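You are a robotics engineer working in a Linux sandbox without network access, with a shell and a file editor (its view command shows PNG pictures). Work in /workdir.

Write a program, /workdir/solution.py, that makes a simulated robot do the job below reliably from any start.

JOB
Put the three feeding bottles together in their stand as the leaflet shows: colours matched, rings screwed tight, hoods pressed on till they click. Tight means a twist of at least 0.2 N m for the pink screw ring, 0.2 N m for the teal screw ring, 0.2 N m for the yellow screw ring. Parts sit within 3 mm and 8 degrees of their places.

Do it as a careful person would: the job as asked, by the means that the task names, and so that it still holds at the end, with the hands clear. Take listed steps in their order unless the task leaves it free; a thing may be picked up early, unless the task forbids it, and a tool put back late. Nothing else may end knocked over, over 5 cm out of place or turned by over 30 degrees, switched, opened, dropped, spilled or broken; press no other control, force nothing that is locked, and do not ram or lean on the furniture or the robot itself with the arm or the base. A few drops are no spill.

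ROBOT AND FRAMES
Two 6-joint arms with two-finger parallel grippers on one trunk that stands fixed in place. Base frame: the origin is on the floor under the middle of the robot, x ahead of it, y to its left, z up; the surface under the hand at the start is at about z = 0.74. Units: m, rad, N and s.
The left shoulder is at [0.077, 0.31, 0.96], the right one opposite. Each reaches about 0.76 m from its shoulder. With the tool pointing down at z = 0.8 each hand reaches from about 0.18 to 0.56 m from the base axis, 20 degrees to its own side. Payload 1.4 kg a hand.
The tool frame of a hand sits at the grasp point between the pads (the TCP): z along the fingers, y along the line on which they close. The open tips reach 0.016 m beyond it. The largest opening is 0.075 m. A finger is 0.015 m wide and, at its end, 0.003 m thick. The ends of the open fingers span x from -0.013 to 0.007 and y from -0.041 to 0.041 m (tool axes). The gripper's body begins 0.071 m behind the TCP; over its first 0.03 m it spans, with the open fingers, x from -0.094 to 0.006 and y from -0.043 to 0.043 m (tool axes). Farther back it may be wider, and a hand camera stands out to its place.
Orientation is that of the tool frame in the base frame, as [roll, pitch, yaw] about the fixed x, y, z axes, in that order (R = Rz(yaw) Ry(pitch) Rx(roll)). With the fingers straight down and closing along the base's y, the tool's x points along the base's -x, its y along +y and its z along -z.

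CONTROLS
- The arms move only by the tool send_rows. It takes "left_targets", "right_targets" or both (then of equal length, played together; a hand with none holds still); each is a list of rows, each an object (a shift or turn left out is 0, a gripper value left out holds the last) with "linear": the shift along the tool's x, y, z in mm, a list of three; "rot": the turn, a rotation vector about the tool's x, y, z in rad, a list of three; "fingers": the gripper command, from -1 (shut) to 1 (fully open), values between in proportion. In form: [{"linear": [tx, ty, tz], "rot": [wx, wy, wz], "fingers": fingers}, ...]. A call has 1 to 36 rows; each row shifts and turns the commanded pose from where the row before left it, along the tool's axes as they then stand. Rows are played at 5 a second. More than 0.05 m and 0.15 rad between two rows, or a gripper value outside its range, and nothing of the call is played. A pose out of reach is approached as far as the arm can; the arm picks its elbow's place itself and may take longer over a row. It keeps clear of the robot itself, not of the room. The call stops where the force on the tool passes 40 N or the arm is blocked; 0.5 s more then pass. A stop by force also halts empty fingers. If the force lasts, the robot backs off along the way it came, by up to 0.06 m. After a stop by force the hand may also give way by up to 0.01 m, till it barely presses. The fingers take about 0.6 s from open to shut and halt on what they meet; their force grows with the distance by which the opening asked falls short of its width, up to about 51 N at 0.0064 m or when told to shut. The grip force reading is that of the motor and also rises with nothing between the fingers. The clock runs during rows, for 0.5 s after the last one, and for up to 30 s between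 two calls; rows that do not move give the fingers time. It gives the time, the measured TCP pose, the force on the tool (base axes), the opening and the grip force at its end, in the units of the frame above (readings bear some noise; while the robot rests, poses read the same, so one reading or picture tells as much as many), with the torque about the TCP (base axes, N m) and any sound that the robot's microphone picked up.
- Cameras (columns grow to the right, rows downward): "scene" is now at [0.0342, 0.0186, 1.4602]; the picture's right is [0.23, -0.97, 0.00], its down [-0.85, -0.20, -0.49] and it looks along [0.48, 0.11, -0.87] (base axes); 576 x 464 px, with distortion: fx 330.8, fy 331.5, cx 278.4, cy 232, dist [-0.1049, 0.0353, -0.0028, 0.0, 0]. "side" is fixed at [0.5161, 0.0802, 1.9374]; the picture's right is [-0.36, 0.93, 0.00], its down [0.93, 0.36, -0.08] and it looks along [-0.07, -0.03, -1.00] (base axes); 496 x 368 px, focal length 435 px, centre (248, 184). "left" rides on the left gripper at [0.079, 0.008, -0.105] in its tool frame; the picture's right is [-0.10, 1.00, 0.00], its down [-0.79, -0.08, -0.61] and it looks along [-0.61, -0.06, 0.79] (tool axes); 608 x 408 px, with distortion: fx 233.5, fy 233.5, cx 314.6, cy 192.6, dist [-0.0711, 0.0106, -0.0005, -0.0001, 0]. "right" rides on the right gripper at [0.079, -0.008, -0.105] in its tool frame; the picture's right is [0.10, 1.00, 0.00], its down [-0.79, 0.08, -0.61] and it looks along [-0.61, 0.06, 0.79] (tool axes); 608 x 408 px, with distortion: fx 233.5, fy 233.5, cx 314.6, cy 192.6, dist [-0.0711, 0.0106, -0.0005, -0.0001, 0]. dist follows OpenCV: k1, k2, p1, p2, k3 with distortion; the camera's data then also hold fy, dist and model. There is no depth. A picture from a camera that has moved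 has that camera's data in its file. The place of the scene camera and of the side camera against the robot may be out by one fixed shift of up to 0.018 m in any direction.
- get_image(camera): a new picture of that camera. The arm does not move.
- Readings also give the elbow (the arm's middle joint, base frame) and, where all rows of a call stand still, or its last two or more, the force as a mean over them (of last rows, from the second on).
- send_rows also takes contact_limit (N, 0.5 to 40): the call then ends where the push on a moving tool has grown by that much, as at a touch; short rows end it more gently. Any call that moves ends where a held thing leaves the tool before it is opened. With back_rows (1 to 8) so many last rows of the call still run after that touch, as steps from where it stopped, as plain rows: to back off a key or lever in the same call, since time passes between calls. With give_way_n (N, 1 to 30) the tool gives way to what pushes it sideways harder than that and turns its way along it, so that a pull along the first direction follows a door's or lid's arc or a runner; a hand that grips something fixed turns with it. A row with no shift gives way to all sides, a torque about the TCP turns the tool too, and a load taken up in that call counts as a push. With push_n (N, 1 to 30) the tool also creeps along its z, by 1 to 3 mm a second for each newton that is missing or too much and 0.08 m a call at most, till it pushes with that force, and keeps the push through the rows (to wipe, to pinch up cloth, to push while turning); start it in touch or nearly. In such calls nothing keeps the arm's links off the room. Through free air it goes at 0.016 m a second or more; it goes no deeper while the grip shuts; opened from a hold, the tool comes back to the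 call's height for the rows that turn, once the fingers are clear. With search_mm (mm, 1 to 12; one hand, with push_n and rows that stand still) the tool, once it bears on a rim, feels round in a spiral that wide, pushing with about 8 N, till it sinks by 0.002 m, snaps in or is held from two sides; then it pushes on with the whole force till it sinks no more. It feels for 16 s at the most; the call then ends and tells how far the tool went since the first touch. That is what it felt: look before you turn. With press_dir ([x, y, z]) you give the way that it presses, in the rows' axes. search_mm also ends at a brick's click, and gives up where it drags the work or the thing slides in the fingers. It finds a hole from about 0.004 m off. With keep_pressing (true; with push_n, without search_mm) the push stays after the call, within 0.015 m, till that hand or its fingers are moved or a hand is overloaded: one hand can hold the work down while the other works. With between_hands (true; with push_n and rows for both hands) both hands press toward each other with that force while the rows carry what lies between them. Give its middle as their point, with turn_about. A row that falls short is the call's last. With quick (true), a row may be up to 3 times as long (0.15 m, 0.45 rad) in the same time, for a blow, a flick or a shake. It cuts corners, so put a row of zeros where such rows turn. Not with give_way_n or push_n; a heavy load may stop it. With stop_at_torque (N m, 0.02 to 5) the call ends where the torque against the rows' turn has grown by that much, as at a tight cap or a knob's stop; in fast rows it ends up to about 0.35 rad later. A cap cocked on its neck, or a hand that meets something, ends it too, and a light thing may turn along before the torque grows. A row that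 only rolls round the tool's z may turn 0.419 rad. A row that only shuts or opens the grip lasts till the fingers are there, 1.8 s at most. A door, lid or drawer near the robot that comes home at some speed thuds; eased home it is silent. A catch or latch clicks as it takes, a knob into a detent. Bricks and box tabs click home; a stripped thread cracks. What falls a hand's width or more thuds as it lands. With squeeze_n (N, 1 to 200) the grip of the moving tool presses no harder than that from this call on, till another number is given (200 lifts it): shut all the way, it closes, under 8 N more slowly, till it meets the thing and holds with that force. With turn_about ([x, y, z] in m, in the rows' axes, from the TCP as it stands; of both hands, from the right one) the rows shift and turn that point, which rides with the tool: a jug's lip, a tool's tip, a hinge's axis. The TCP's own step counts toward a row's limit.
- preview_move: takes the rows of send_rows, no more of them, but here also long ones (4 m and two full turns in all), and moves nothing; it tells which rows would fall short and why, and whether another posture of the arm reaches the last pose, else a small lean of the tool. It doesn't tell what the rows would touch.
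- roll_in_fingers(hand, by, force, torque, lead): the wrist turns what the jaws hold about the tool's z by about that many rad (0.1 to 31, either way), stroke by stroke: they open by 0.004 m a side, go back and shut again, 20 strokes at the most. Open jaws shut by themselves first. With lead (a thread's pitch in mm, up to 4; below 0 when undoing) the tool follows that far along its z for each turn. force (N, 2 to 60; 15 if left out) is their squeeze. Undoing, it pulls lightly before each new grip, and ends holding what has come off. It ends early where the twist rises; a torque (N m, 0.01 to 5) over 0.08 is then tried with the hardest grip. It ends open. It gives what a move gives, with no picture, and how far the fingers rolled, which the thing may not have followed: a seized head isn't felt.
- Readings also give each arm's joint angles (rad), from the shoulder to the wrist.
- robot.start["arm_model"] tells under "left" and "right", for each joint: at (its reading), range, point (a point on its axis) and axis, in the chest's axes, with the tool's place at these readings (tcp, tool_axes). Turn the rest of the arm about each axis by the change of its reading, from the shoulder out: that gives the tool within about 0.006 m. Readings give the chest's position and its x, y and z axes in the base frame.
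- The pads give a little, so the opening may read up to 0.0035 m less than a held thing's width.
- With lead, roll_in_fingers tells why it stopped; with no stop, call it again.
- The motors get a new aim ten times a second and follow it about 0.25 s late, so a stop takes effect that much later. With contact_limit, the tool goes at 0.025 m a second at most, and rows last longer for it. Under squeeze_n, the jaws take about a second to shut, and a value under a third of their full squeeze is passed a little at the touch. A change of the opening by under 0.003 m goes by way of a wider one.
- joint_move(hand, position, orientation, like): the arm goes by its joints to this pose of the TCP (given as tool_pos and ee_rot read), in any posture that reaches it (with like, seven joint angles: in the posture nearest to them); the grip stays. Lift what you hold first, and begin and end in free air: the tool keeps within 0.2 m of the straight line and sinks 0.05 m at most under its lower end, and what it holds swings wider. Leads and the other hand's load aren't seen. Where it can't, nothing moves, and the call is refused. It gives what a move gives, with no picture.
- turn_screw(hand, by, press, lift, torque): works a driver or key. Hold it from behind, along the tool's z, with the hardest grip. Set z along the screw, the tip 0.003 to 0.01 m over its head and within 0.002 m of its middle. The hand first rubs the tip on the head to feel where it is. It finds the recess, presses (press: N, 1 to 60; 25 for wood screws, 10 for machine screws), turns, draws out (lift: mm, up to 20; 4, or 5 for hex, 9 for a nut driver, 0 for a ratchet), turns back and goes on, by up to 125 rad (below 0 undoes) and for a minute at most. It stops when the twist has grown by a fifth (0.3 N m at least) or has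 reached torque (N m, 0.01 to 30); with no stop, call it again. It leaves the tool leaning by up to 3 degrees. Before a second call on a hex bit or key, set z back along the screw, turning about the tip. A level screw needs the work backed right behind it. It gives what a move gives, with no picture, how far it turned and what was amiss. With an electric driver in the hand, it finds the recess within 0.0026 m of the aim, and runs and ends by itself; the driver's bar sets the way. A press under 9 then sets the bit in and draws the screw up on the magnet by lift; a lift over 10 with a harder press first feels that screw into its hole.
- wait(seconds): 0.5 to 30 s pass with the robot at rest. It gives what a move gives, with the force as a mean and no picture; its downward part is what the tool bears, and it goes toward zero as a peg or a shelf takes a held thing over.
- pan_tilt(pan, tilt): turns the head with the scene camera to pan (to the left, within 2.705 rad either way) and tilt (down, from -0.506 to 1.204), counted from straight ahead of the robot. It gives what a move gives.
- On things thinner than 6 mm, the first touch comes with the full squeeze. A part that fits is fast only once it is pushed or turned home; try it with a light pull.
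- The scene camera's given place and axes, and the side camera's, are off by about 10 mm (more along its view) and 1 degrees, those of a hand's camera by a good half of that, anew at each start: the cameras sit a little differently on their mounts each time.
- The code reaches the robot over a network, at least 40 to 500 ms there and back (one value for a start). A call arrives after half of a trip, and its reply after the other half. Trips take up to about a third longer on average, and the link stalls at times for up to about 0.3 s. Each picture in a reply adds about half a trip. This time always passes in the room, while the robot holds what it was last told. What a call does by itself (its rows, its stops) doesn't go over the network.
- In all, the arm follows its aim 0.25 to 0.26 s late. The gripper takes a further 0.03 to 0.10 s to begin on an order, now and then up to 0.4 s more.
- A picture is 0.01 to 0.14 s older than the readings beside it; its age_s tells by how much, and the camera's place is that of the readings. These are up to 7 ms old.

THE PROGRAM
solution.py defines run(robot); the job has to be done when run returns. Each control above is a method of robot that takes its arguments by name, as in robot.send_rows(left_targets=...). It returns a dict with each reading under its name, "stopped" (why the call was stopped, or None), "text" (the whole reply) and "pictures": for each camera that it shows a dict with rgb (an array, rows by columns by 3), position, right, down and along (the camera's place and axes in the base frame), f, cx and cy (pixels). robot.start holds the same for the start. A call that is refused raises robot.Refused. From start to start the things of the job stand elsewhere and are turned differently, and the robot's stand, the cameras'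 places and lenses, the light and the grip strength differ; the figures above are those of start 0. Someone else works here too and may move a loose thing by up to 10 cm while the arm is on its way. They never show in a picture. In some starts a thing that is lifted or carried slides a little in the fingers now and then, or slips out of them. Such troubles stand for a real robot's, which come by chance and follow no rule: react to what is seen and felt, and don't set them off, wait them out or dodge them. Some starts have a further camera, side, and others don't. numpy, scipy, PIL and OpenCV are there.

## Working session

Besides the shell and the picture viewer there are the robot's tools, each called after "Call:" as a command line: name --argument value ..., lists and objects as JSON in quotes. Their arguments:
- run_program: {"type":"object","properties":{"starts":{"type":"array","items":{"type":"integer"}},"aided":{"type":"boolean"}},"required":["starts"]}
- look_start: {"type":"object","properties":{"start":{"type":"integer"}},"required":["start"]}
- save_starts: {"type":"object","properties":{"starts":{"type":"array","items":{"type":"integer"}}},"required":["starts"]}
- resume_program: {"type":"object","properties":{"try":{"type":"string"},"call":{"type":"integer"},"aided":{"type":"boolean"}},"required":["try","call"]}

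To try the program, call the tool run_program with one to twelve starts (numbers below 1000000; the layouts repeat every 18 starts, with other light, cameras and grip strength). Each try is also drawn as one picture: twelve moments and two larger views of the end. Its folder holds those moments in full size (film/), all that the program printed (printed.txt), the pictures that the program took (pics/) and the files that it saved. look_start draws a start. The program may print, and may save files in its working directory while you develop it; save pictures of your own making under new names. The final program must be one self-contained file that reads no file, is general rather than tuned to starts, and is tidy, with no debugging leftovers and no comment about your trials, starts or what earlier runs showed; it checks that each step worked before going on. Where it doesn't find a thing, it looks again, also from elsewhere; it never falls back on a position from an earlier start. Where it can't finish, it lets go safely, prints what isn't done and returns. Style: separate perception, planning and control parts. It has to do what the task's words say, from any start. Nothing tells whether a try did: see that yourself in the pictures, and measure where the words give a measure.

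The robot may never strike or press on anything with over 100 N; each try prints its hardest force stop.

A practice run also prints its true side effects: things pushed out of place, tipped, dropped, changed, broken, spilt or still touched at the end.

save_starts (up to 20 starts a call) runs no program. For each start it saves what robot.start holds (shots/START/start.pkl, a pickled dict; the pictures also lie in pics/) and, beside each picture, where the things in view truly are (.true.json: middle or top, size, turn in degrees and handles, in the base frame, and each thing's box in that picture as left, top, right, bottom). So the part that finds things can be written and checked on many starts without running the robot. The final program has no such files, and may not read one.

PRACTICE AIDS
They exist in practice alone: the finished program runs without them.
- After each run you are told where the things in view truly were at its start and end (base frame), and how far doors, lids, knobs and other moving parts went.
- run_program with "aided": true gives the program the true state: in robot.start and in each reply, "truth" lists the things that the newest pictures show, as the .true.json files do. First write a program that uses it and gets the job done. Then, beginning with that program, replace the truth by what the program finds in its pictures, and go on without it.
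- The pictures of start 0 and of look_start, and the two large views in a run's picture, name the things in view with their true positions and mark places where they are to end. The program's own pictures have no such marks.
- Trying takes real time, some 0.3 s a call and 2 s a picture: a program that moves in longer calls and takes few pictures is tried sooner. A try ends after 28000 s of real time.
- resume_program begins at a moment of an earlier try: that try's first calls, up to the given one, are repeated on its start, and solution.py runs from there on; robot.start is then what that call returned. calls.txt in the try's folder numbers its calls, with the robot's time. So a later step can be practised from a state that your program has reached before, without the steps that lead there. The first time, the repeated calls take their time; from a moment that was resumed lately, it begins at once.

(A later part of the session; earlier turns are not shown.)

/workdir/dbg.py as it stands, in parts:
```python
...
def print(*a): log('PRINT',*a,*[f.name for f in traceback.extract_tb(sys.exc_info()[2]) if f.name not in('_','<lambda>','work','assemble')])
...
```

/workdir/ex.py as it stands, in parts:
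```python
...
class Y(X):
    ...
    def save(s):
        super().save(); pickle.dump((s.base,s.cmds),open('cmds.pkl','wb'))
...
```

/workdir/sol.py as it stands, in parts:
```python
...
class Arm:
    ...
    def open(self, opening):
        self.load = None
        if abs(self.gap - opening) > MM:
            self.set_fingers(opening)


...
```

Call:
run_program --starts '[126,127,128,129,130,131,132,133,134,135]' --aided false

```text
start 126: the program ran to its end; ended at 1721 s after 823 calls; force stops 0; side effects: none; picture: runs/051_start126/film.png
truly, at the start (base frame, m): white bottle stand middle [0.464, 0.236, 0.754], turned -35.0 degrees; pink feeding bottle middle [0.309, 0.488, 0.802], turned -28.0 degrees; pink handle collar middle [0.585, 0.564, 0.775], turned -92.0 degrees; vent straw middle [0.622, -0.088, 0.755], turned 74.0 degrees; teat middle [0.479, 0.051, 0.76], turned 168.0 degrees; teal feeding bottle middle [0.582, 0.447, 0.806], turned -92.0 degrees; teal handle collar middle [0.357, 0.632, 0.769], turned 142.0 degrees; vent straw middle [0.375, -0.315, 0.753], turned -102.0 degrees; teat middle [0.456, -0.094, 0.764], turned 96.0 degrees; yellow feeding bottle middle [0.398, 0.452, 0.806], turned -92.0 degrees; yellow handle collar middle [0.493, 0.567, 0.775], turned -92.0 degrees; vent straw middle [0.525, -0.249, 0.756], turned -34.0 degrees; teat middle [0.442, -0.211, 0.764], turned -90.0 degrees; pink screw ring middle [0.346, 0.051, 0.75], turned 179.0 degrees; pink teat hood middle [0.719, -0.192, 0.766], turned 28.0 degrees; teal screw ring middle [0.362, -0.035, 0.754], turned -90.0 degrees
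truly, at the end (base frame, m): white bottle stand middle [0.464, 0.235, 0.754], turned -35.0 degrees; pink feeding bottle middle [0.365, 0.31, 0.808], turned -33.0 degrees; pink handle collar middle [0.364, 0.31, 0.825], turned 144.0 degrees; vent straw middle [0.466, 0.239, 0.841], turned 38.0 degrees; teat middle [0.466, 0.239, 0.892], turned -141.0 degrees; teal feeding bottle middle [0.466, 0.238, 0.808], turned -112.0 degrees; teal handle collar middle [0.466, 0.239, 0.825], turned 144.0 degrees; vent straw middle [0.364, 0.311, 0.841], turned 139.0 degrees; teat middle [0.364, 0.31, 0.892], turned 162.0 degrees; yellow feeding bottle middle [0.568, 0.166, 0.808], turned -129.0 degrees; yellow handle collar middle [0.568, 0.166, 0.825], turned 145.0 degrees; vent straw middle [0.568, 0.166, 0.841], turned 69.0 degrees; teat middle [0.568, 0.167, 0.892], turned -18.0 degrees; pink screw ring middle [0.365, 0.31, 0.867], turned 62.0 degrees; pink teat hood middle [0.365, 0.31, 0.898], turned 82.0 degrees; teal screw ring middle [0.466, 0.238, 0.867], turned 136.0 degrees
The bottle of the pink bottle: done
The bottle of the yellow bottle: done
The bottle of the teal bottle: done
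The collar of the teal bottle: done
The collar of the yellow bottle: done
The collar of the pink bottle: done
The straw of the pink bottle: done
The straw of the yellow bottle: done
The straw of the teal bottle: done
The teat of the teal bottle: done
The teat of the pink bottle: done
The teat of the yellow bottle: done
The ring of the pink bottle: done, 535 degrees down its thread
The ring of the yellow bottle: done, 534 degrees down its thread
The ring of the teal bottle: done, 534 degrees down its thread
The hood of the yellow bottle: done
The hood of the teal bottle: done
The hood of the pink bottle: done
The handles of the pink bottle: done
The handles of the teal bottle: done
The handles of the yellow bottle: done
All three bottles are put together.

start 127: the program ran to its end; ended at 1819 s after 864 calls; force stops 0; side effects: none; picture: runs/051_start127/film.png
truly, at the start (base frame, m): white bottle stand middle [0.505, 0.175, 0.754], turned -90.0 degrees; pink feeding bottle middle [0.469, 0.443, 0.806], turned -91.0 degrees; pink handle collar middle [0.585, 0.605, 0.756], turned -1.0 degrees; vent straw middle [0.319, -0.192, 0.756], turned -107.0 degrees; teat middle [0.744, -0.112, 0.76], turned -54.0 degrees; teal feeding bottle middle [0.608, 0.342, 0.802], turned -82.0 degrees; teal handle collar middle [0.36, 0.308, 0.767], turned 51.0 degrees; vent straw middle [0.335, -0.051, 0.755], turned 16.0 degrees; teat middle [0.316, 0.103, 0.76], turned 83.0 degrees; yellow feeding bottle middle [0.377, 0.445, 0.806], turned -91.0 degrees; yellow handle collar middle [0.331, 0.646, 0.767], turned -122.0 degrees; vent straw middle [0.382, -0.373, 0.753], turned -162.0 degrees; teat middle [0.468, -0.273, 0.764], turned 56.0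 degrees; pink screw ring middle [0.353, -0.26, 0.754], turned -90.0 degrees; pink teat hood middle [0.621, 0.177, 0.766], turned 61.0 degrees; teal screw ring middle [0.386, 0.037, 0.75], turned -89.0 degrees
truly, at the end (base frame, m): white bottle stand middle [0.503, 0.176, 0.754], turned -90.0 degrees; pink feeding bottle middle [0.506, 0.3, 0.808], turned -118.0 degrees; pink handle collar middle [0.505, 0.3, 0.825], turned -90.0 degrees; vent straw middle [0.508, 0.176, 0.841], turned 107.0 degrees; teat middle [0.508, 0.175, 0.892], turned -135.0 degrees; teal feeding bottle middle [0.508, 0.176, 0.808], turned -120.0 degrees; teal handle collar middle [0.507, 0.176, 0.825], turned -90.0 degrees; vent straw middle [0.506, 0.3, 0.841], turned 25.0 degrees; teat middle [0.508, 0.05, 0.892], turned 88.0 degrees; yellow feeding bottle middle [0.507, 0.05, 0.808], turned -142.0 degrees; yellow handle collar middle [0.507, 0.05, 0.825], turned 90.0 degrees; vent straw middle [0.508, 0.05, 0.841], turned 123.0 degrees; teat middle [0.506, 0.3, 0.892], turned 118.0 degrees; pink screw ring middle [0.506, 0.3, 0.867], turned 130.0 degrees; pink teat hood middle [0.506, 0.3, 0.898], turned 135.0 degrees; teal screw ring middle [0.508, 0.176, 0.867], turned 128.0 degrees
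The bottle of the pink bottle: done
The bottle of the yellow bottle: done
The bottle of the teal bottle: done
The collar of the yellow bottle: done
The collar of the teal bottle: done
The collar of the pink bottle: done
The straw of the pink bottle: done
The straw of the yellow bottle: done
The straw of the teal bottle: done
The teat of the yellow bottle: the white teat is not in its seat
The teat of the pink bottle: done
The teat of the teal bottle: done
The teat of the yellow bottle: the white teat is not in its seat
The teat of the yellow bottle: done
The ring of the teal bottle: done, 538 degrees down its thread
The ring of the yellow bottle: done, 534 degrees down its thread
The ring of the pink bottle: done, 540 degrees down its thread
The hood of the pink bottle: done
The hood of the yellow bottle: done
The hood of the teal bottle: done
The handles of the pink bottle: done
The handles of the teal bottle: done
The handles of the yellow bottle: done
All three bottles are put together.

start 128: the program ran to its end; ended at 1928 s after 841 calls; force stops 0; side effects: none; picture: runs/051_start128/film.png
truly, at the start (base frame, m): white bottle stand middle [0.455, 0.175, 0.754], turned -90.0 degrees; pink feeding bottle middle [0.344, 0.342, 0.802], turned -120.0 degrees; pink handle collar middle [0.556, 0.576, 0.761], turned -30.0 degrees; vent straw middle [0.652, -0.256, 0.753], turned -81.0 degrees; teat middle [0.615, -0.083, 0.76], turned 118.0 degrees; teal feeding bottle middle [0.558, 0.34, 0.802], turned 163.0 degrees; teal handle collar middle [0.285, 0.495, 0.769], turned -126.0 degrees; vent straw middle [0.518, -0.059, 0.755], turned -177.0 degrees; teat middle [0.351, -0.198, 0.764], turned -62.0 degrees; yellow feeding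 bottle middle [0.299, 0.187, 0.802], turned -63.0 degrees; yellow handle collar middle [0.43, 0.557, 0.775], turned -90.0 degrees; vent straw middle [0.372, -0.113, 0.757], turned 98.0 degrees; teat middle [0.457, -0.129, 0.764], turned -74.0 degrees; pink screw ring middle [0.476, -0.401, 0.75], turned 91.0 degrees; pink teat hood middle [0.307, 0.031, 0.766], turned 10.0 degrees; teal screw ring middle [0.312, -0.085, 0.754], turned -90.0 degrees
truly, at the end (base frame, m): white bottle stand middle [0.455, 0.175, 0.754], turned -90.0 degrees; pink feeding bottle middle [0.46, 0.3, 0.808], turned -127.0 degrees; pink handle collar middle [0.459, 0.3, 0.825], turned -90.0 degrees; vent straw middle [0.458, 0.05, 0.841], turned 45.0 degrees; teat middle [0.458, 0.05, 0.892], turned 172.0 degrees; teal feeding bottle middle [0.459, 0.175, 0.808], turned 142.0 degrees; teal handle collar middle [0.458, 0.175, 0.825], turned 90.0 degrees; vent straw middle [0.459, 0.3, 0.841], turned 22.0 degrees; teat middle [0.46, 0.3, 0.892], turned -41.0 degrees; yellow feeding bottle middle [0.458, 0.049, 0.808], turned -77.0 degrees; yellow handle collar middle [0.458, 0.049, 0.825], turned 89.0 degrees; vent straw middle [0.458, 0.175, 0.841], turned 179.0 degrees; teat middle [0.458, 0.175, 0.892], turned -36.0 degrees; pink screw ring middle [0.46, 0.3, 0.867], turned 50.0 degrees; pink teat hood middle [0.46, 0.3, 0.898], turned 63.0 degrees; teal screw ring middle [0.459, 0.175, 0.867], turned 114.0 degrees
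The bottle of the pink bottle: done
The bottle of the yellow bottle: done
The bottle of the teal bottle: done
The collar of the teal bottle: done
The collar of the yellow bottle: done
The collar of the pink bottle: done
The straw of the teal bottle: done
The straw of the yellow bottle: done
The straw of the pink bottle: done
The teat of the pink bottle: the white teat did not go down into its seat
The teat of the pink bottle: the white teat did not go down into its seat
The teat of the pink bottle: done
The teat of the teal bottle: done
The teat of the yellow bottle: the white teat slid in the fingers
The teat of the yellow bottle: done
The ring of the yellow bottle: done, 540 degrees down its thread
The ring of the teal bottle: done, 535 degrees down its thread
The ring of the pink bottle: done, 540 degrees down its thread
The hood of the pink bottle: done
The hood of the yellow bottle: done
The hood of the teal bottle: done
The handles of the pink bottle: done
The handles of the teal bottle: done
The handles of the yellow bottle: done
All three bottles are put together.

start 129: the program ran to its end; ended at 1603 s after 811 calls; force stops 0; side effects: none; picture: runs/051_start129/film.png
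truly, at the start (base frame, m): white bottle stand middle [0.405, 0.225, 0.754], turned -90.0 degrees; pink feeding bottle middle [0.38, 0.49, 0.806], turned -90.0 degrees; pink handle collar middle [0.564, 0.586, 0.756], turned 12.0 degrees; vent straw middle [0.247, 0.149, 0.753], turned -125.0 degrees; teat middle [0.315, 0.076, 0.76], turned 28.0 degrees; teal feeding bottle middle [0.516, 0.183, 0.802], turned -102.0 degrees; teal handle collar middle [0.263, 0.701, 0.769], turned -122.0 degrees; vent straw middle [0.494, 0.054, 0.753], turned 161.0 degrees; teat middle [0.237, 0.079, 0.76], turned -170.0 degrees; yellow feeding bottle middle [0.261, 0.377, 0.802], turned -81.0 degrees; yellow handle collar middle [0.38, 0.607, 0.775], turned -90.0 degrees; vent straw middle [0.221, -0.285, 0.753], turned -44.0 degrees; teat middle [0.331, -0.079, 0.764], turned 25.0 degrees; pink screw ring middle [0.374, -0.187, 0.754], turned -106.0 degrees; pink teat hood middle [0.628, -0.152, 0.766], turned 77.0 degrees; teal screw ring middle [0.262, -0.035, 0.754], turned -90.0 degrees
truly, at the end (base frame, m): white bottle stand middle [0.405, 0.225, 0.754], turned -90.0 degrees; pink feeding bottle middle [0.408, 0.349, 0.808], turned -113.0 degrees; pink handle collar middle [0.408, 0.349, 0.825], turned 89.0 degrees; vent straw middle [0.408, 0.099, 0.841], turned 103.0 degrees; teat middle [0.409, 0.225, 0.892], turned 85.0 degrees; teal feeding bottle middle [0.409, 0.225, 0.808], turned -103.0 degrees; teal handle collar middle [0.409, 0.225, 0.825], turned 88.0 degrees; vent straw middle [0.409, 0.349, 0.841], turned 74.0 degrees; teat middle [0.409, 0.349, 0.892], turned -118.0 degrees; yellow feeding bottle middle [0.408, 0.099, 0.808], turned -135.0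 degrees; yellow handle collar middle [0.408, 0.099, 0.825], turned 89.0 degrees; teat middle [0.408, 0.099, 0.892], turned 43.0 degrees; pink screw ring middle [0.408, 0.349, 0.867], turned 165.0 degrees; pink teat hood middle [0.408, 0.349, 0.898], turned 166.0 degrees; teal screw ring middle [0.409, 0.225, 0.867], turned 13.0 degrees; teal teat hood middle [0.409, 0.225, 0.898], turned 69.0 degrees
The bottle of the pink bottle: done
The bottle of the yellow bottle: the left arm fell short
The bottle of the yellow bottle: done
The bottle of the teal bottle: done
The collar of the teal bottle: done
The collar of the yellow bottle: done
The collar of the pink bottle: done
The straw of the pink bottle: done
The straw of the yellow bottle: done
The straw of the teal bottle: the right arm fell short
The straw of the teal bottle: done
The teat of the pink bottle: done
The teat of the yellow bottle: done
The teat of the teal bottle: done
The ring of the pink bottle: done, 539 degrees down its thread
The ring of the yellow bottle: done, 536 degrees down its thread
The ring of the teal bottle: done, 538 degrees down its thread
The hood of the yellow bottle: done
The hood of the teal bottle: done
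The hood of the pink bottle: done
The handles of the pink bottle: done
The handles of the teal bottle: done
The handles of the yellow bottle: done
All three bottles are put together.

start 130: the program ran to its end; ended at 1725 s after 792 calls; force stops 0; side effects: none; picture: runs/051_start130/film.png
truly, at the start (base frame, m): white bottle stand middle [0.404, 0.191, 0.754], turned 75.0 degrees; pink feeding bottle middle [0.463, 0.508, 0.806], turned 35.0 degrees; pink handle collar middle [0.582, 0.593, 0.769], turned -110.0 degrees; vent straw middle [0.261, 0.069, 0.753], turned 7.0 degrees; teat middle [0.351, -0.388, 0.76], turned -90.0 degrees; teal feeding bottle middle [0.581, 0.282, 0.802], turned -165.0 degrees; teal handle collar middle [0.275, 0.576, 0.757], turned -88.0 degrees; vent straw middle [0.396, -0.093, 0.757], turned -55.0 degrees; teat middle [0.392, -0.173, 0.764], turned -90.0 degrees; yellow feeding bottle middle [0.338, 0.44, 0.806], turned -90.0 degrees; yellow handle collar middle [0.419, 0.63, 0.756], turned 153.0 degrees; vent straw middle [0.618, -0.08, 0.753], turned -1.0 degrees; teat middle [0.392, -0.261, 0.764], turned -90.0 degrees; pink screw ring middle [0.461, -0.357, 0.75], turned 18.0 degrees; pink teat hood middle [0.568, 0.119, 0.766], turned -169.0 degrees; teal screw ring middle [0.312, -0.085, 0.754], turned -90.0 degrees
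truly, at the end (base frame, m): white bottle stand middle [0.404, 0.191, 0.754], turned 75.0 degrees; pink feeding bottle middle [0.368, 0.072, 0.808], turned -31.0 degrees; pink handle collar middle [0.367, 0.071, 0.825], turned 75.0 degrees; vent straw middle [0.399, 0.193, 0.841], turned 96.0 degrees; teat middle [0.399, 0.193, 0.892], turned -23.0 degrees; teal feeding bottle middle [0.399, 0.192, 0.808], turned -177.0 degrees; teal handle collar middle [0.399, 0.192, 0.825], turned -106.0 degrees; vent straw middle [0.367, 0.071, 0.841], turned 84.0 degrees; teat middle [0.431, 0.313, 0.892], turned -15.0 degrees; yellow feeding bottle middle [0.431, 0.313, 0.808], turned -117.0 degrees; yellow handle collar middle [0.431, 0.313, 0.825], turned 75.0 degrees; vent straw middle [0.431, 0.313, 0.841], turned 107.0 degrees; teat middle [0.367, 0.071, 0.892], turned -94.0 degrees; pink screw ring middle [0.368, 0.072, 0.867], turned -99.0 degrees; pink teat hood middle [0.368, 0.072, 0.898], turned 170.0 degrees; teal screw ring middle [0.399, 0.192, 0.867], turned 115.0 degrees
The bottle of the yellow bottle: done
The bottle of the pink bottle: done
The bottle of the teal bottle: done
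The collar of the pink bottle: done
The collar of the yellow bottle: done
The collar of the teal bottle: done
The straw of the teal bottle: done
The straw of the pink bottle: done
The straw of the yellow bottle: done
The teat of the yellow bottle: done
The teat of the pink bottle: done
The teat of the teal bottle: done
The ring of the pink bottle: done, 537 degrees down its thread
The ring of the yellow bottle: done, 535 degrees down its thread
The ring of the teal bottle: done, 545 degrees down its thread
The hood of the yellow bottle: done
The hood of the pink bottle: done
The hood of the teal bottle: the teal hood has moved
The hood of the teal bottle: done
The handles of the pink bottle: done
The handles of the teal bottle: done
The handles of the yellow bottle: done
All three bottles are put together.

start 131: the program ran to its end; ended at 1692 s after 734 calls; force stops 0; side effects: none; picture: runs/051_start131/film.png
truly, at the start (base frame, m): white bottle stand middle [0.455, 0.225, 0.754], turned -90.0 degrees; pink feeding bottle middle [0.491, 0.521, 0.806], turned -84.0 degrees; pink handle collar middle [0.551, 0.202, 0.767], turned 99.0 degrees; vent straw middle [0.331, 0.031, 0.758], turned 152.0 degrees; teat middle [0.39, -0.125, 0.764], turned 125.0 degrees; teal feeding bottle middle [0.549, 0.368, 0.802], turned 166.0 degrees; teal handle collar middle [0.446, 0.723, 0.769], turned 125.0 degrees; vent straw middle [0.508, -0.068, 0.76], turned 32.0 degrees; teat middle [0.531, -0.283, 0.76], turned 89.0 degrees; yellow feeding bottle middle [0.399, 0.512, 0.806], turned -84.0 degrees; yellow handle collar middle [0.326, 0.334, 0.767], turned 49.0 degrees; vent straw middle [0.406, -0.225, 0.757], turned 105.0 degrees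; teat middle [0.367, -0.351, 0.76], turned 153.0 degrees; pink screw ring middle [0.312, -0.211, 0.754], turned -90.0 degrees; pink teat hood middle [0.546, 0.093, 0.766], turned -96.0 degrees; teal screw ring middle [0.312, -0.035, 0.754], turned -90.0 degrees
truly, at the end (base frame, m): white bottle stand middle [0.455, 0.225, 0.754], turned -90.0 degrees; pink feeding bottle middle [0.459, 0.35, 0.808], turned -100.0 degrees; pink handle collar middle [0.459, 0.35, 0.825], turned 90.0 degrees; vent straw middle [0.459, 0.35, 0.841], turned 87.0 degrees; teat middle [0.459, 0.35, 0.892], turned 175.0 degrees; teal feeding bottle middle [0.459, 0.225, 0.808], turned 144.0 degrees; teal handle collar middle [0.46, 0.225, 0.825], turned 90.0 degrees; vent straw middle [0.457, 0.099, 0.841], turned 129.0 degrees; teat middle [0.457, 0.099, 0.892], turned -143.0 degrees; yellow feeding bottle middle [0.458, 0.1, 0.808], turned -143.0 degrees; yellow handle collar middle [0.458, 0.1, 0.825], turned -90.0 degrees; vent straw middle [0.459, 0.225, 0.841], turned 113.0 degrees; pink screw ring middle [0.459, 0.35, 0.867], turned 145.0 degrees; pink teat hood middle [0.459, 0.35, 0.898], turned -33.0 degrees; teal screw ring middle [0.459, 0.225, 0.867], turned 115.0 degrees; teal teat hood middle [0.459, 0.225, 0.898], turned -170.0 degrees
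The bottle of the yellow bottle: done
The bottle of the teal bottle: done
The bottle of the pink bottle: done
The collar of the yellow bottle: done
The collar of the pink bottle: done
The collar of the teal bottle: done
The straw of the teal bottle: done
The straw of the pink bottle: done
The straw of the yellow bottle: done
The teat of the pink bottle: done
The teat of the teal bottle: done
The teat of the yellow bottle: done
The ring of the yellow bottle: done, 536 degrees down its thread
The ring of the teal bottle: done, 540 degrees down its thread
The ring of the pink bottle: done, 536 degrees down its thread
The hood of the teal bottle: the teal hood has moved
The hood of the yellow bottle: done
The hood of the pink bottle: done
The hood of the teal bottle: done
The handles of the pink bottle: done
The handles of the teal bottle: done
The handles of the yellow bottle: done
All three bottles are put together.

start 132: the program ran to its end; ended at 1590 s after 758 calls; force stops 0; side effects: none; picture: runs/051_start132/film.png
truly, at the start (base frame, m): white bottle stand middle [0.385, 0.135, 0.754], turned -89.0 degrees; pink feeding bottle middle [0.421, 0.397, 0.806], turned -92.0 degrees; pink handle collar middle [0.575, 0.198, 0.767], turned -83.0 degrees; vent straw middle [0.484, 0.106, 0.753], turned -146.0 degrees; teat middle [0.502, -0.059, 0.76], turned -107.0 degrees; teal feeding bottle middle [0.626, 0.401, 0.802], turned 79.0 degrees; teal handle collar middle [0.277, 0.466, 0.769], turned 105.0 degrees; vent straw middle [0.625, -0.378, 0.753], turned 164.0 degrees; teat middle [0.399, -0.258, 0.764], turned -124.0 degrees; yellow feeding bottle middle [0.558, 0.312, 0.802], turned -94.0 degrees; yellow handle collar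 middle [0.59, 0.519, 0.769], turned -37.0 degrees; vent straw middle [0.463, -0.385, 0.753], turned -84.0 degrees; teat middle [0.332, -0.466, 0.76], turned 94.0 degrees; pink screw ring middle [0.501, -0.182, 0.754], turned 161.0 degrees; pink teat hood middle [0.278, -0.034, 0.766], turned 91.0 degrees; teal screw ring middle [0.285, 0.056, 0.75], turned 97.0 degrees
truly, at the end (base frame, m): white bottle stand middle [0.384, 0.135, 0.754], turned -89.0 degrees; pink feeding bottle middle [0.386, 0.26, 0.808], turned -117.0 degrees; pink handle collar middle [0.386, 0.259, 0.825], turned 90.0 degrees; vent straw middle [0.386, 0.26, 0.841], turned -7.0 degrees; teat middle [0.386, 0.26, 0.892], turned -34.0 degrees; teal feeding bottle middle [0.388, 0.134, 0.808], turned 33.0 degrees; teal handle collar middle [0.388, 0.135, 0.825], turned -90.0 degrees; vent straw middle [0.388, 0.134, 0.841], turned -51.0 degrees; teat middle [0.39, 0.009, 0.892], turned -35.0 degrees; yellow feeding bottle middle [0.39, 0.01, 0.808], turned -137.0 degrees; yellow handle collar middle [0.39, 0.01, 0.825], turned -89.0 degrees; vent straw middle [0.39, 0.009, 0.841], turned -167.0 degrees; teat middle [0.388, 0.134, 0.892], turned -142.0 degrees; pink screw ring middle [0.386, 0.26, 0.867], turned 42.0 degrees; pink teat hood middle [0.386, 0.26, 0.898], turned 144.0 degrees; teal screw ring middle [0.388, 0.134, 0.867], turned -44.0 degrees
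The bottle of the pink bottle: done
The bottle of the yellow bottle: done
The bottle of the teal bottle: done
The collar of the pink bottle: done
The collar of the yellow bottle: done
The collar of the teal bottle: done
The straw of the teal bottle: done
The straw of the yellow bottle: done
The straw of the pink bottle: done
The teat of the pink bottle: done
The teat of the yellow bottle: done
The teat of the teal bottle: done
The ring of the teal bottle: done, 540 degrees down its thread
The ring of the yellow bottle: done, 540 degrees down its thread
The ring of the pink bottle: done, 539 degrees down its thread
The hood of the yellow bottle: done
The hood of the pink bottle: done
The hood of the teal bottle: done
The handles of the pink bottle: done
The handles of the teal bottle: done
The handles of the yellow bottle: done
All three bottles are put together.

start 133: the program ran to its end; ended at 2289 s after 1084 calls; force stops 0; side effects: none; picture: runs/051_start133/film.png
truly, at the start (base frame, m): white bottle stand middle [0.586, 0.133, 0.754], turned -93.0 degrees; pink feeding bottle middle [0.477, 0.413, 0.806], turned -90.0 degrees; pink handle collar middle [0.5, 0.586, 0.761], turned -51.0 degrees; vent straw middle [0.376, 0.08, 0.753], turned -39.0 degrees; teat middle [0.492, -0.033, 0.76], turned 90.0 degrees; teal feeding bottle middle [0.467, 0.184, 0.802], turned 20.0 degrees; teal handle collar middle [0.348, 0.202, 0.767], turned -121.0 degrees; vent straw middle [0.701, -0.359, 0.753], turned -137.0 degrees; teat middle [0.36, -0.024, 0.76], turned 88.0 degrees; yellow feeding bottle middle [0.449, 0.266, 0.802], turned 85.0 degrees; yellow handle collar middle [0.72, 0.491, 0.767], turned -140.0 degrees; vent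 straw middle [0.373, -0.216, 0.758], turned 126.0 degrees; teat middle [0.474, -0.214, 0.764], turned -160.0 degrees; pink screw ring middle [0.472, -0.407, 0.75], turned 180.0 degrees; pink teat hood middle [0.72, -0.139, 0.766], turned -69.0 degrees; teal screw ring middle [0.362, -0.135, 0.754], turned -90.0 degrees
truly, at the end (base frame, m): white bottle stand middle [0.585, 0.133, 0.754], turned -93.0 degrees; pink feeding bottle middle [0.595, 0.258, 0.808], turned -106.0 degrees; pink handle collar middle [0.595, 0.258, 0.825], turned -94.0 degrees; vent straw middle [0.588, 0.133, 0.841], turned 84.0 degrees; teat middle [0.588, 0.133, 0.892], turned 60.0 degrees; teal feeding bottle middle [0.589, 0.133, 0.808], turned 53.0 degrees; teal handle collar middle [0.588, 0.133, 0.825], turned 86.0 degrees; vent straw middle [0.595, 0.258, 0.841], turned 65.0 degrees; teat middle [0.595, 0.258, 0.892], turned 127.0 degrees; yellow feeding bottle middle [0.582, 0.008, 0.808], turned 58.0 degrees; yellow handle collar middle [0.582, 0.007, 0.825], turned 87.0 degrees; pink screw ring middle [0.595, 0.258, 0.867], turned 57.0 degrees; pink teat hood middle [0.595, 0.258, 0.898], turned -15.0 degrees; teal screw ring middle [0.589, 0.133, 0.867], turned 108.0 degrees; teal teat hood middle [0.589, 0.133, 0.898], turned 24.0 degrees; yellow screw ring middle [0.582, 0.008, 0.867], turned 4.0 degrees
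The bottle of the pink bottle: done
The bottle of the teal bottle: done
The bottle of the yellow bottle: done
The collar of the teal bottle: the teal collar is not where it was
The collar of the yellow bottle: done
The collar of the pink bottle: done
The collar of the teal bottle: done
The straw of the teal bottle: done
The straw of the yellow bottle: the blue straw is not in its seat
The straw of the pink bottle: done
The straw of the yellow bottle: done
The teat of the pink bottle: done
The teat of the teal bottle: the white teat did not go down into its seat
The teat of the teal bottle: done
The teat of the yellow bottle: done
The ring of the yellow bottle: done, 539 degrees down its thread
The ring of the teal bottle: done, 538 degrees down its thread
The ring of the pink bottle: done, 536 degrees down its thread
The hood of the teal bottle: done
The hood of the yellow bottle: the yellow hood is not in its seat
The hood of the yellow bottle: done
The hood of the pink bottle: done
The handles of the pink bottle: done
The handles of the teal bottle: done
The handles of the yellow bottle: done
All three bottles are put together.

start 134: the program ran to its end; ended at 2462 s after 1048 calls; force stops 0; side effects: none; picture: runs/051_start134/film.png
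truly, at the start (base frame, m): white bottle stand middle [0.549, 0.138, 0.754], turned -89.0 degrees; pink feeding bottle middle [0.53, 0.39, 0.806], turned -90.0 degrees; pink handle collar middle [0.643, 0.568, 0.769], turned -141.0 degrees; vent straw middle [0.721, -0.315, 0.753], turned 29.0 degrees; teat middle [0.405, 0.018, 0.76], turned 17.0 degrees; teal feeding bottle middle [0.436, 0.451, 0.806], turned 128.0 degrees; teal handle collar middle [0.789, 0.441, 0.767], turned 157.0 degrees; vent straw middle [0.681, -0.21, 0.756], turned 73.0 degrees; teat middle [0.338, -0.199, 0.76], turned -174.0 degrees; yellow feeding bottle middle [0.448, 0.27, 0.802], turned 164.0 degrees; yellow handle collar middle [0.53, 0.507, 0.775], turned -90.0 degrees; vent straw middle [0.602, -0.256, 0.757], turned -63.0 degrees; teat middle [0.492, -0.311, 0.764], turned -90.0 degrees; pink screw ring middle [0.412, -0.311, 0.754], turned -90.0 degrees; pink teat hood middle [0.409, -0.405, 0.766], turned -121.0 degrees; teal screw ring middle [0.404, 0.13, 0.75], turned 173.0 degrees
truly, at the end (base frame, m): white bottle stand middle [0.548, 0.138, 0.754], turned -89.0 degrees; pink feeding bottle middle [0.549, 0.263, 0.808], turned -104.0 degrees; pink handle collar middle [0.549, 0.263, 0.825], turned 92.0 degrees; vent straw middle [0.551, 0.139, 0.841], turned 55.0 degrees; teat middle [0.549, 0.263, 0.892], turned 77.0 degrees; teal feeding bottle middle [0.551, 0.138, 0.808], turned 91.0 degrees; teal handle collar middle [0.551, 0.138, 0.825], turned 90.0 degrees; vent straw middle [0.549, 0.263, 0.841], turned 63.0 degrees; teat middle [0.551, 0.139, 0.892], turned -179.0 degrees; yellow feeding bottle middle [0.553, 0.012, 0.808], turned 133.0 degrees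; yellow handle collar middle [0.553, 0.013, 0.825], turned 91.0 degrees; vent straw middle [0.553, 0.012, 0.841], turned -160.0 degrees; teat middle [0.553, 0.012, 0.892], turned -19.0 degrees; pink screw ring middle [0.549, 0.263, 0.867], turned 162.0 degrees; pink teat hood middle [0.549, 0.263, 0.898], turned 7.0 degrees; teal screw ring middle [0.551, 0.138, 0.867], turned 23.0 degrees
The bottle of the pink bottle: done
The bottle of the teal bottle: done
The bottle of the yellow bottle: done
The collar of the yellow bottle: done
The collar of the pink bottle: done
The collar of the teal bottle: the fingers did not close well on the teal collar
The collar of the teal bottle: done
The straw of the yellow bottle: done
The straw of the teal bottle: done
The straw of the pink bottle: the right hand is held off its aim
The straw of the pink bottle: the right hand is held off its aim
The straw of the pink bottle: the blue straw slipped out of the fingers
The straw of the pink bottle: done
The teat of the pink bottle: done
The teat of the teal bottle: done
The teat of the yellow bottle: done
The ring of the teal bottle: done, 534 degrees down its thread
The ring of the yellow bottle: done, 534 degrees down its thread
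The ring of the pink bottle: done, 536 degrees down its thread
The hood of the yellow bottle: done
The hood of the pink bottle: done
The hood of the teal bottle: done
The handles of the pink bottle: done
The handles of the teal bottle: done
The handles of the yellow bottle: done
All three bottles are put together.

start 135: the program ran to its end; ended at 2132 s after 1011 calls; force stops 0; side effects: none; picture: runs/051_start135/film.png
truly, at the start (base frame, m): white bottle stand middle [0.555, 0.125, 0.754], turned -90.0 degrees; pink feeding bottle middle [0.786, 0.408, 0.802], turned -12.0 degrees; pink handle collar middle [0.679, 0.586, 0.767], turned 121.0 degrees; vent straw middle [0.609, -0.118, 0.761], turned -9.0 degrees; teat middle [0.341, 0.158, 0.76], turned 45.0 degrees; teal feeding bottle middle [0.647, 0.28, 0.802], turned 5.0 degrees; teal handle collar middle [0.415, 0.585, 0.769], turned 86.0 degrees; vent straw middle [0.742, -0.203, 0.753], turned 161.0 degrees; teat middle [0.615, -0.415, 0.76], turned 90.0 degrees; yellow feeding bottle middle [0.447, 0.18, 0.802], turned 137.0 degrees; yellow handle collar middle [0.53, 0.507, 0.775], turned -90.0 degrees; vent straw middle [0.475, -0.151, 0.757], turned 6.0 degrees; teat middle [0.508, -0.417, 0.76], turned 73.0 degrees; pink screw ring middle [0.427, -0.02, 0.75], turned 135.0 degrees; pink teat hood middle [0.435, -0.44, 0.766], turned -86.0 degrees; teal screw ring middle [0.412, -0.135, 0.754], turned -90.0 degrees
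truly, at the end (base frame, m): white bottle stand middle [0.561, 0.126, 0.754], turned -92.0 degrees; pink feeding bottle middle [0.569, 0.251, 0.808], turned -7.0 degrees; pink handle collar middle [0.568, 0.251, 0.825], turned -92.0 degrees; vent straw middle [0.561, 0.0, 0.841], turned 83.0 degrees; teat middle [0.564, 0.125, 0.892], turned 60.0 degrees; teal feeding bottle middle [0.565, 0.126, 0.808], turned 7.0 degrees; teal handle collar middle [0.564, 0.125, 0.825], turned -93.0 degrees; vent straw middle [0.568, 0.25, 0.841], turned 141.0 degrees; teat middle [0.562, 0.0, 0.892], turned 138.0 degrees; yellow feeding bottle middle [0.561, 0.0, 0.808], turned 118.0 degrees; yellow handle collar middle [0.561, -0.001, 0.825], turned -92.0 degrees; vent straw middle [0.564, 0.125, 0.841], turned 129.0 degrees; teat middle [0.569, 0.25, 0.892], turned 171.0 degrees; pink screw ring middle [0.569, 0.251, 0.867], turned -3.0 degrees; pink teat hood middle [0.569, 0.251, 0.898], turned 30.0 degrees; teal screw ring middle [0.565, 0.126, 0.867], turned 122.0 degrees
The bottle of the teal bottle: done
The bottle of the yellow bottle: done
The bottle of the pink bottle: done
The collar of the teal bottle: done
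The collar of the yellow bottle: done
The collar of the pink bottle: the fingers did not close well on the pink collar
The collar of the pink bottle: done
The straw of the teal bottle: done
The straw of the yellow bottle: done
The straw of the pink bottle: done
The teat of the teal bottle: done
The teat of the yellow bottle: done
The teat of the pink bottle: done
The ring of the pink bottle: done, 535 degrees down its thread
The ring of the yellow bottle: the yellow ring did not go down into its seat
The ring of the yellow bottle: done, 540 degrees down its thread
The ring of the teal bottle: done, 534 degrees down its thread
The hood of the pink bottle: done
The hood of the teal bottle: done
The hood of the yellow bottle: done
The handles of the pink bottle: done
The handles of the teal bottle: done
The handles of the yellow bottle: done
All three bottles are put together.
```

```bash
cd /workdir; md5sum solution.py; ls runs | tail -15; ls runs/051_start126 runs/051_start126/film
```

```text
7e68e3a2b8546f7ea6e51cde565943f1  solution.py
049_start124
049_start125
050_start116
050_start80
050_start98
051_start126
051_start127
051_start128
051_start129
051_start130
051_start131
051_start132
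051_start133
051_start134
051_start135
runs/051_start126:
calls.txt
film
film.png
pics
printed.txt
solution.py

runs/051_start126/film:
00_0s.png
01_51s.png
02_114s.png
03_183s.png
04_262s.png
05_405s.png
06_577s.png
07_848s.png
08_993s.png
09_1224s.png
10_1433s.png
11_1721s.png
```

View /workdir/runs/051_start126/film.png

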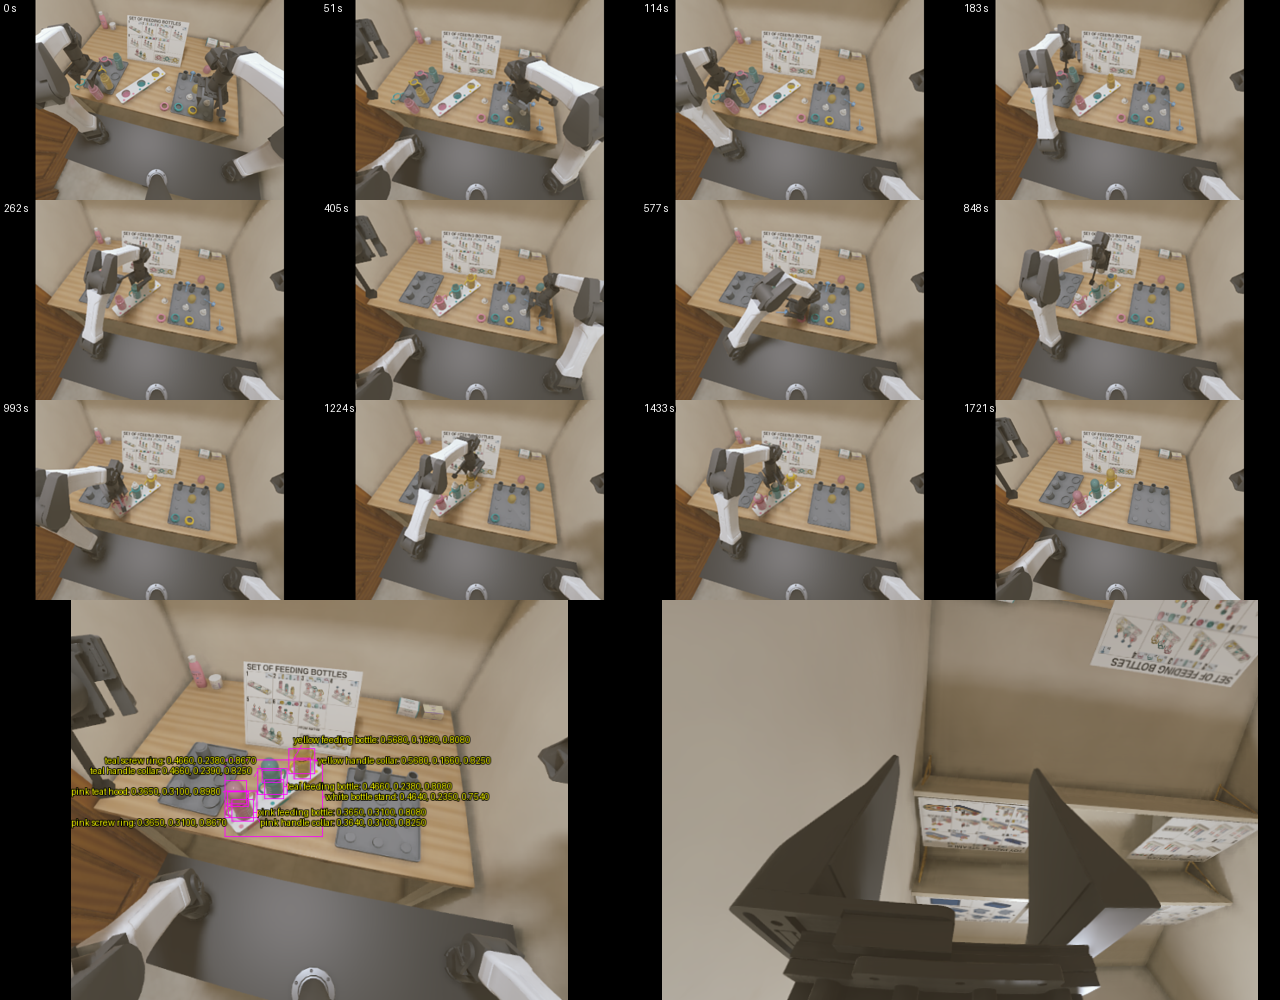

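```bash
cd /workdir; python3 -c "
from PIL import Image
import glob
print(Image.open('runs/051_start126/film.png').size)
for f in sorted(glob.glob('runs/051_start126/film/*'))[-1:]: print(Image.open(f).size)
"; ls runs/051_start126/pics | tail -12
```

```text
(1280, 1000)
(640, 400)
869_left.json
869_left.png
871_left.json
871_left.png
878_left.json
878_left.png
879_left.json
879_left.png
881_left.json
881_left.png
882_left.json
882_left.png
```

```bash
cd /workdir; cat > endm.py <<'EOF'
import sys, glob
from PIL import Image, ImageDraw
run = sys.argv[1]
ds = sorted(glob.glob(f'runs/{run}_start*'))
W,H=480,300
cols=3
rows=(len(ds)+cols-1)//cols
M=Image.new('RGB',(W*cols,H*rows))
for i,d in enumerate(ds):
    f=sorted(glob.glob(d+'/film/*'))[-1]
    im=Image.open(f).convert('RGB').crop((130,80,450,280)).resize((W,H),Image.LANCZOS)
    ImageDraw.Draw(im).text((4,4),d.split('start')[-1],fill=(255,255,0))
    M.paste(im,((i%cols)*W,(i//cols)*H))
M.save(f'/tmp/end_{run}.png')
M=Image.new('RGB',(W*cols,322*rows))
for i,d in enumerate(ds):
    fs=sorted(glob.glob(d+'/pics/*_left.png')+glob.glob(d+'/pics/*_right.png'),key=lambda s:int(s.split('/')[-1].split('_')[0]))
    im=Image.open(fs[-1]).convert('RGB').resize((W,322),Image.LANCZOS)
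    ImageDraw.Draw(im).text((4,4),d.split('start')[-1]+' '+fs[-1].split('/')[-1],fill=(255,255,0))
    M.paste(im,((i%cols)*W,(i//cols)*322))
M.save(f'/tmp/endh_{run}.png')
EOF
python3 endm.py 051
```

```text
(no output)
```

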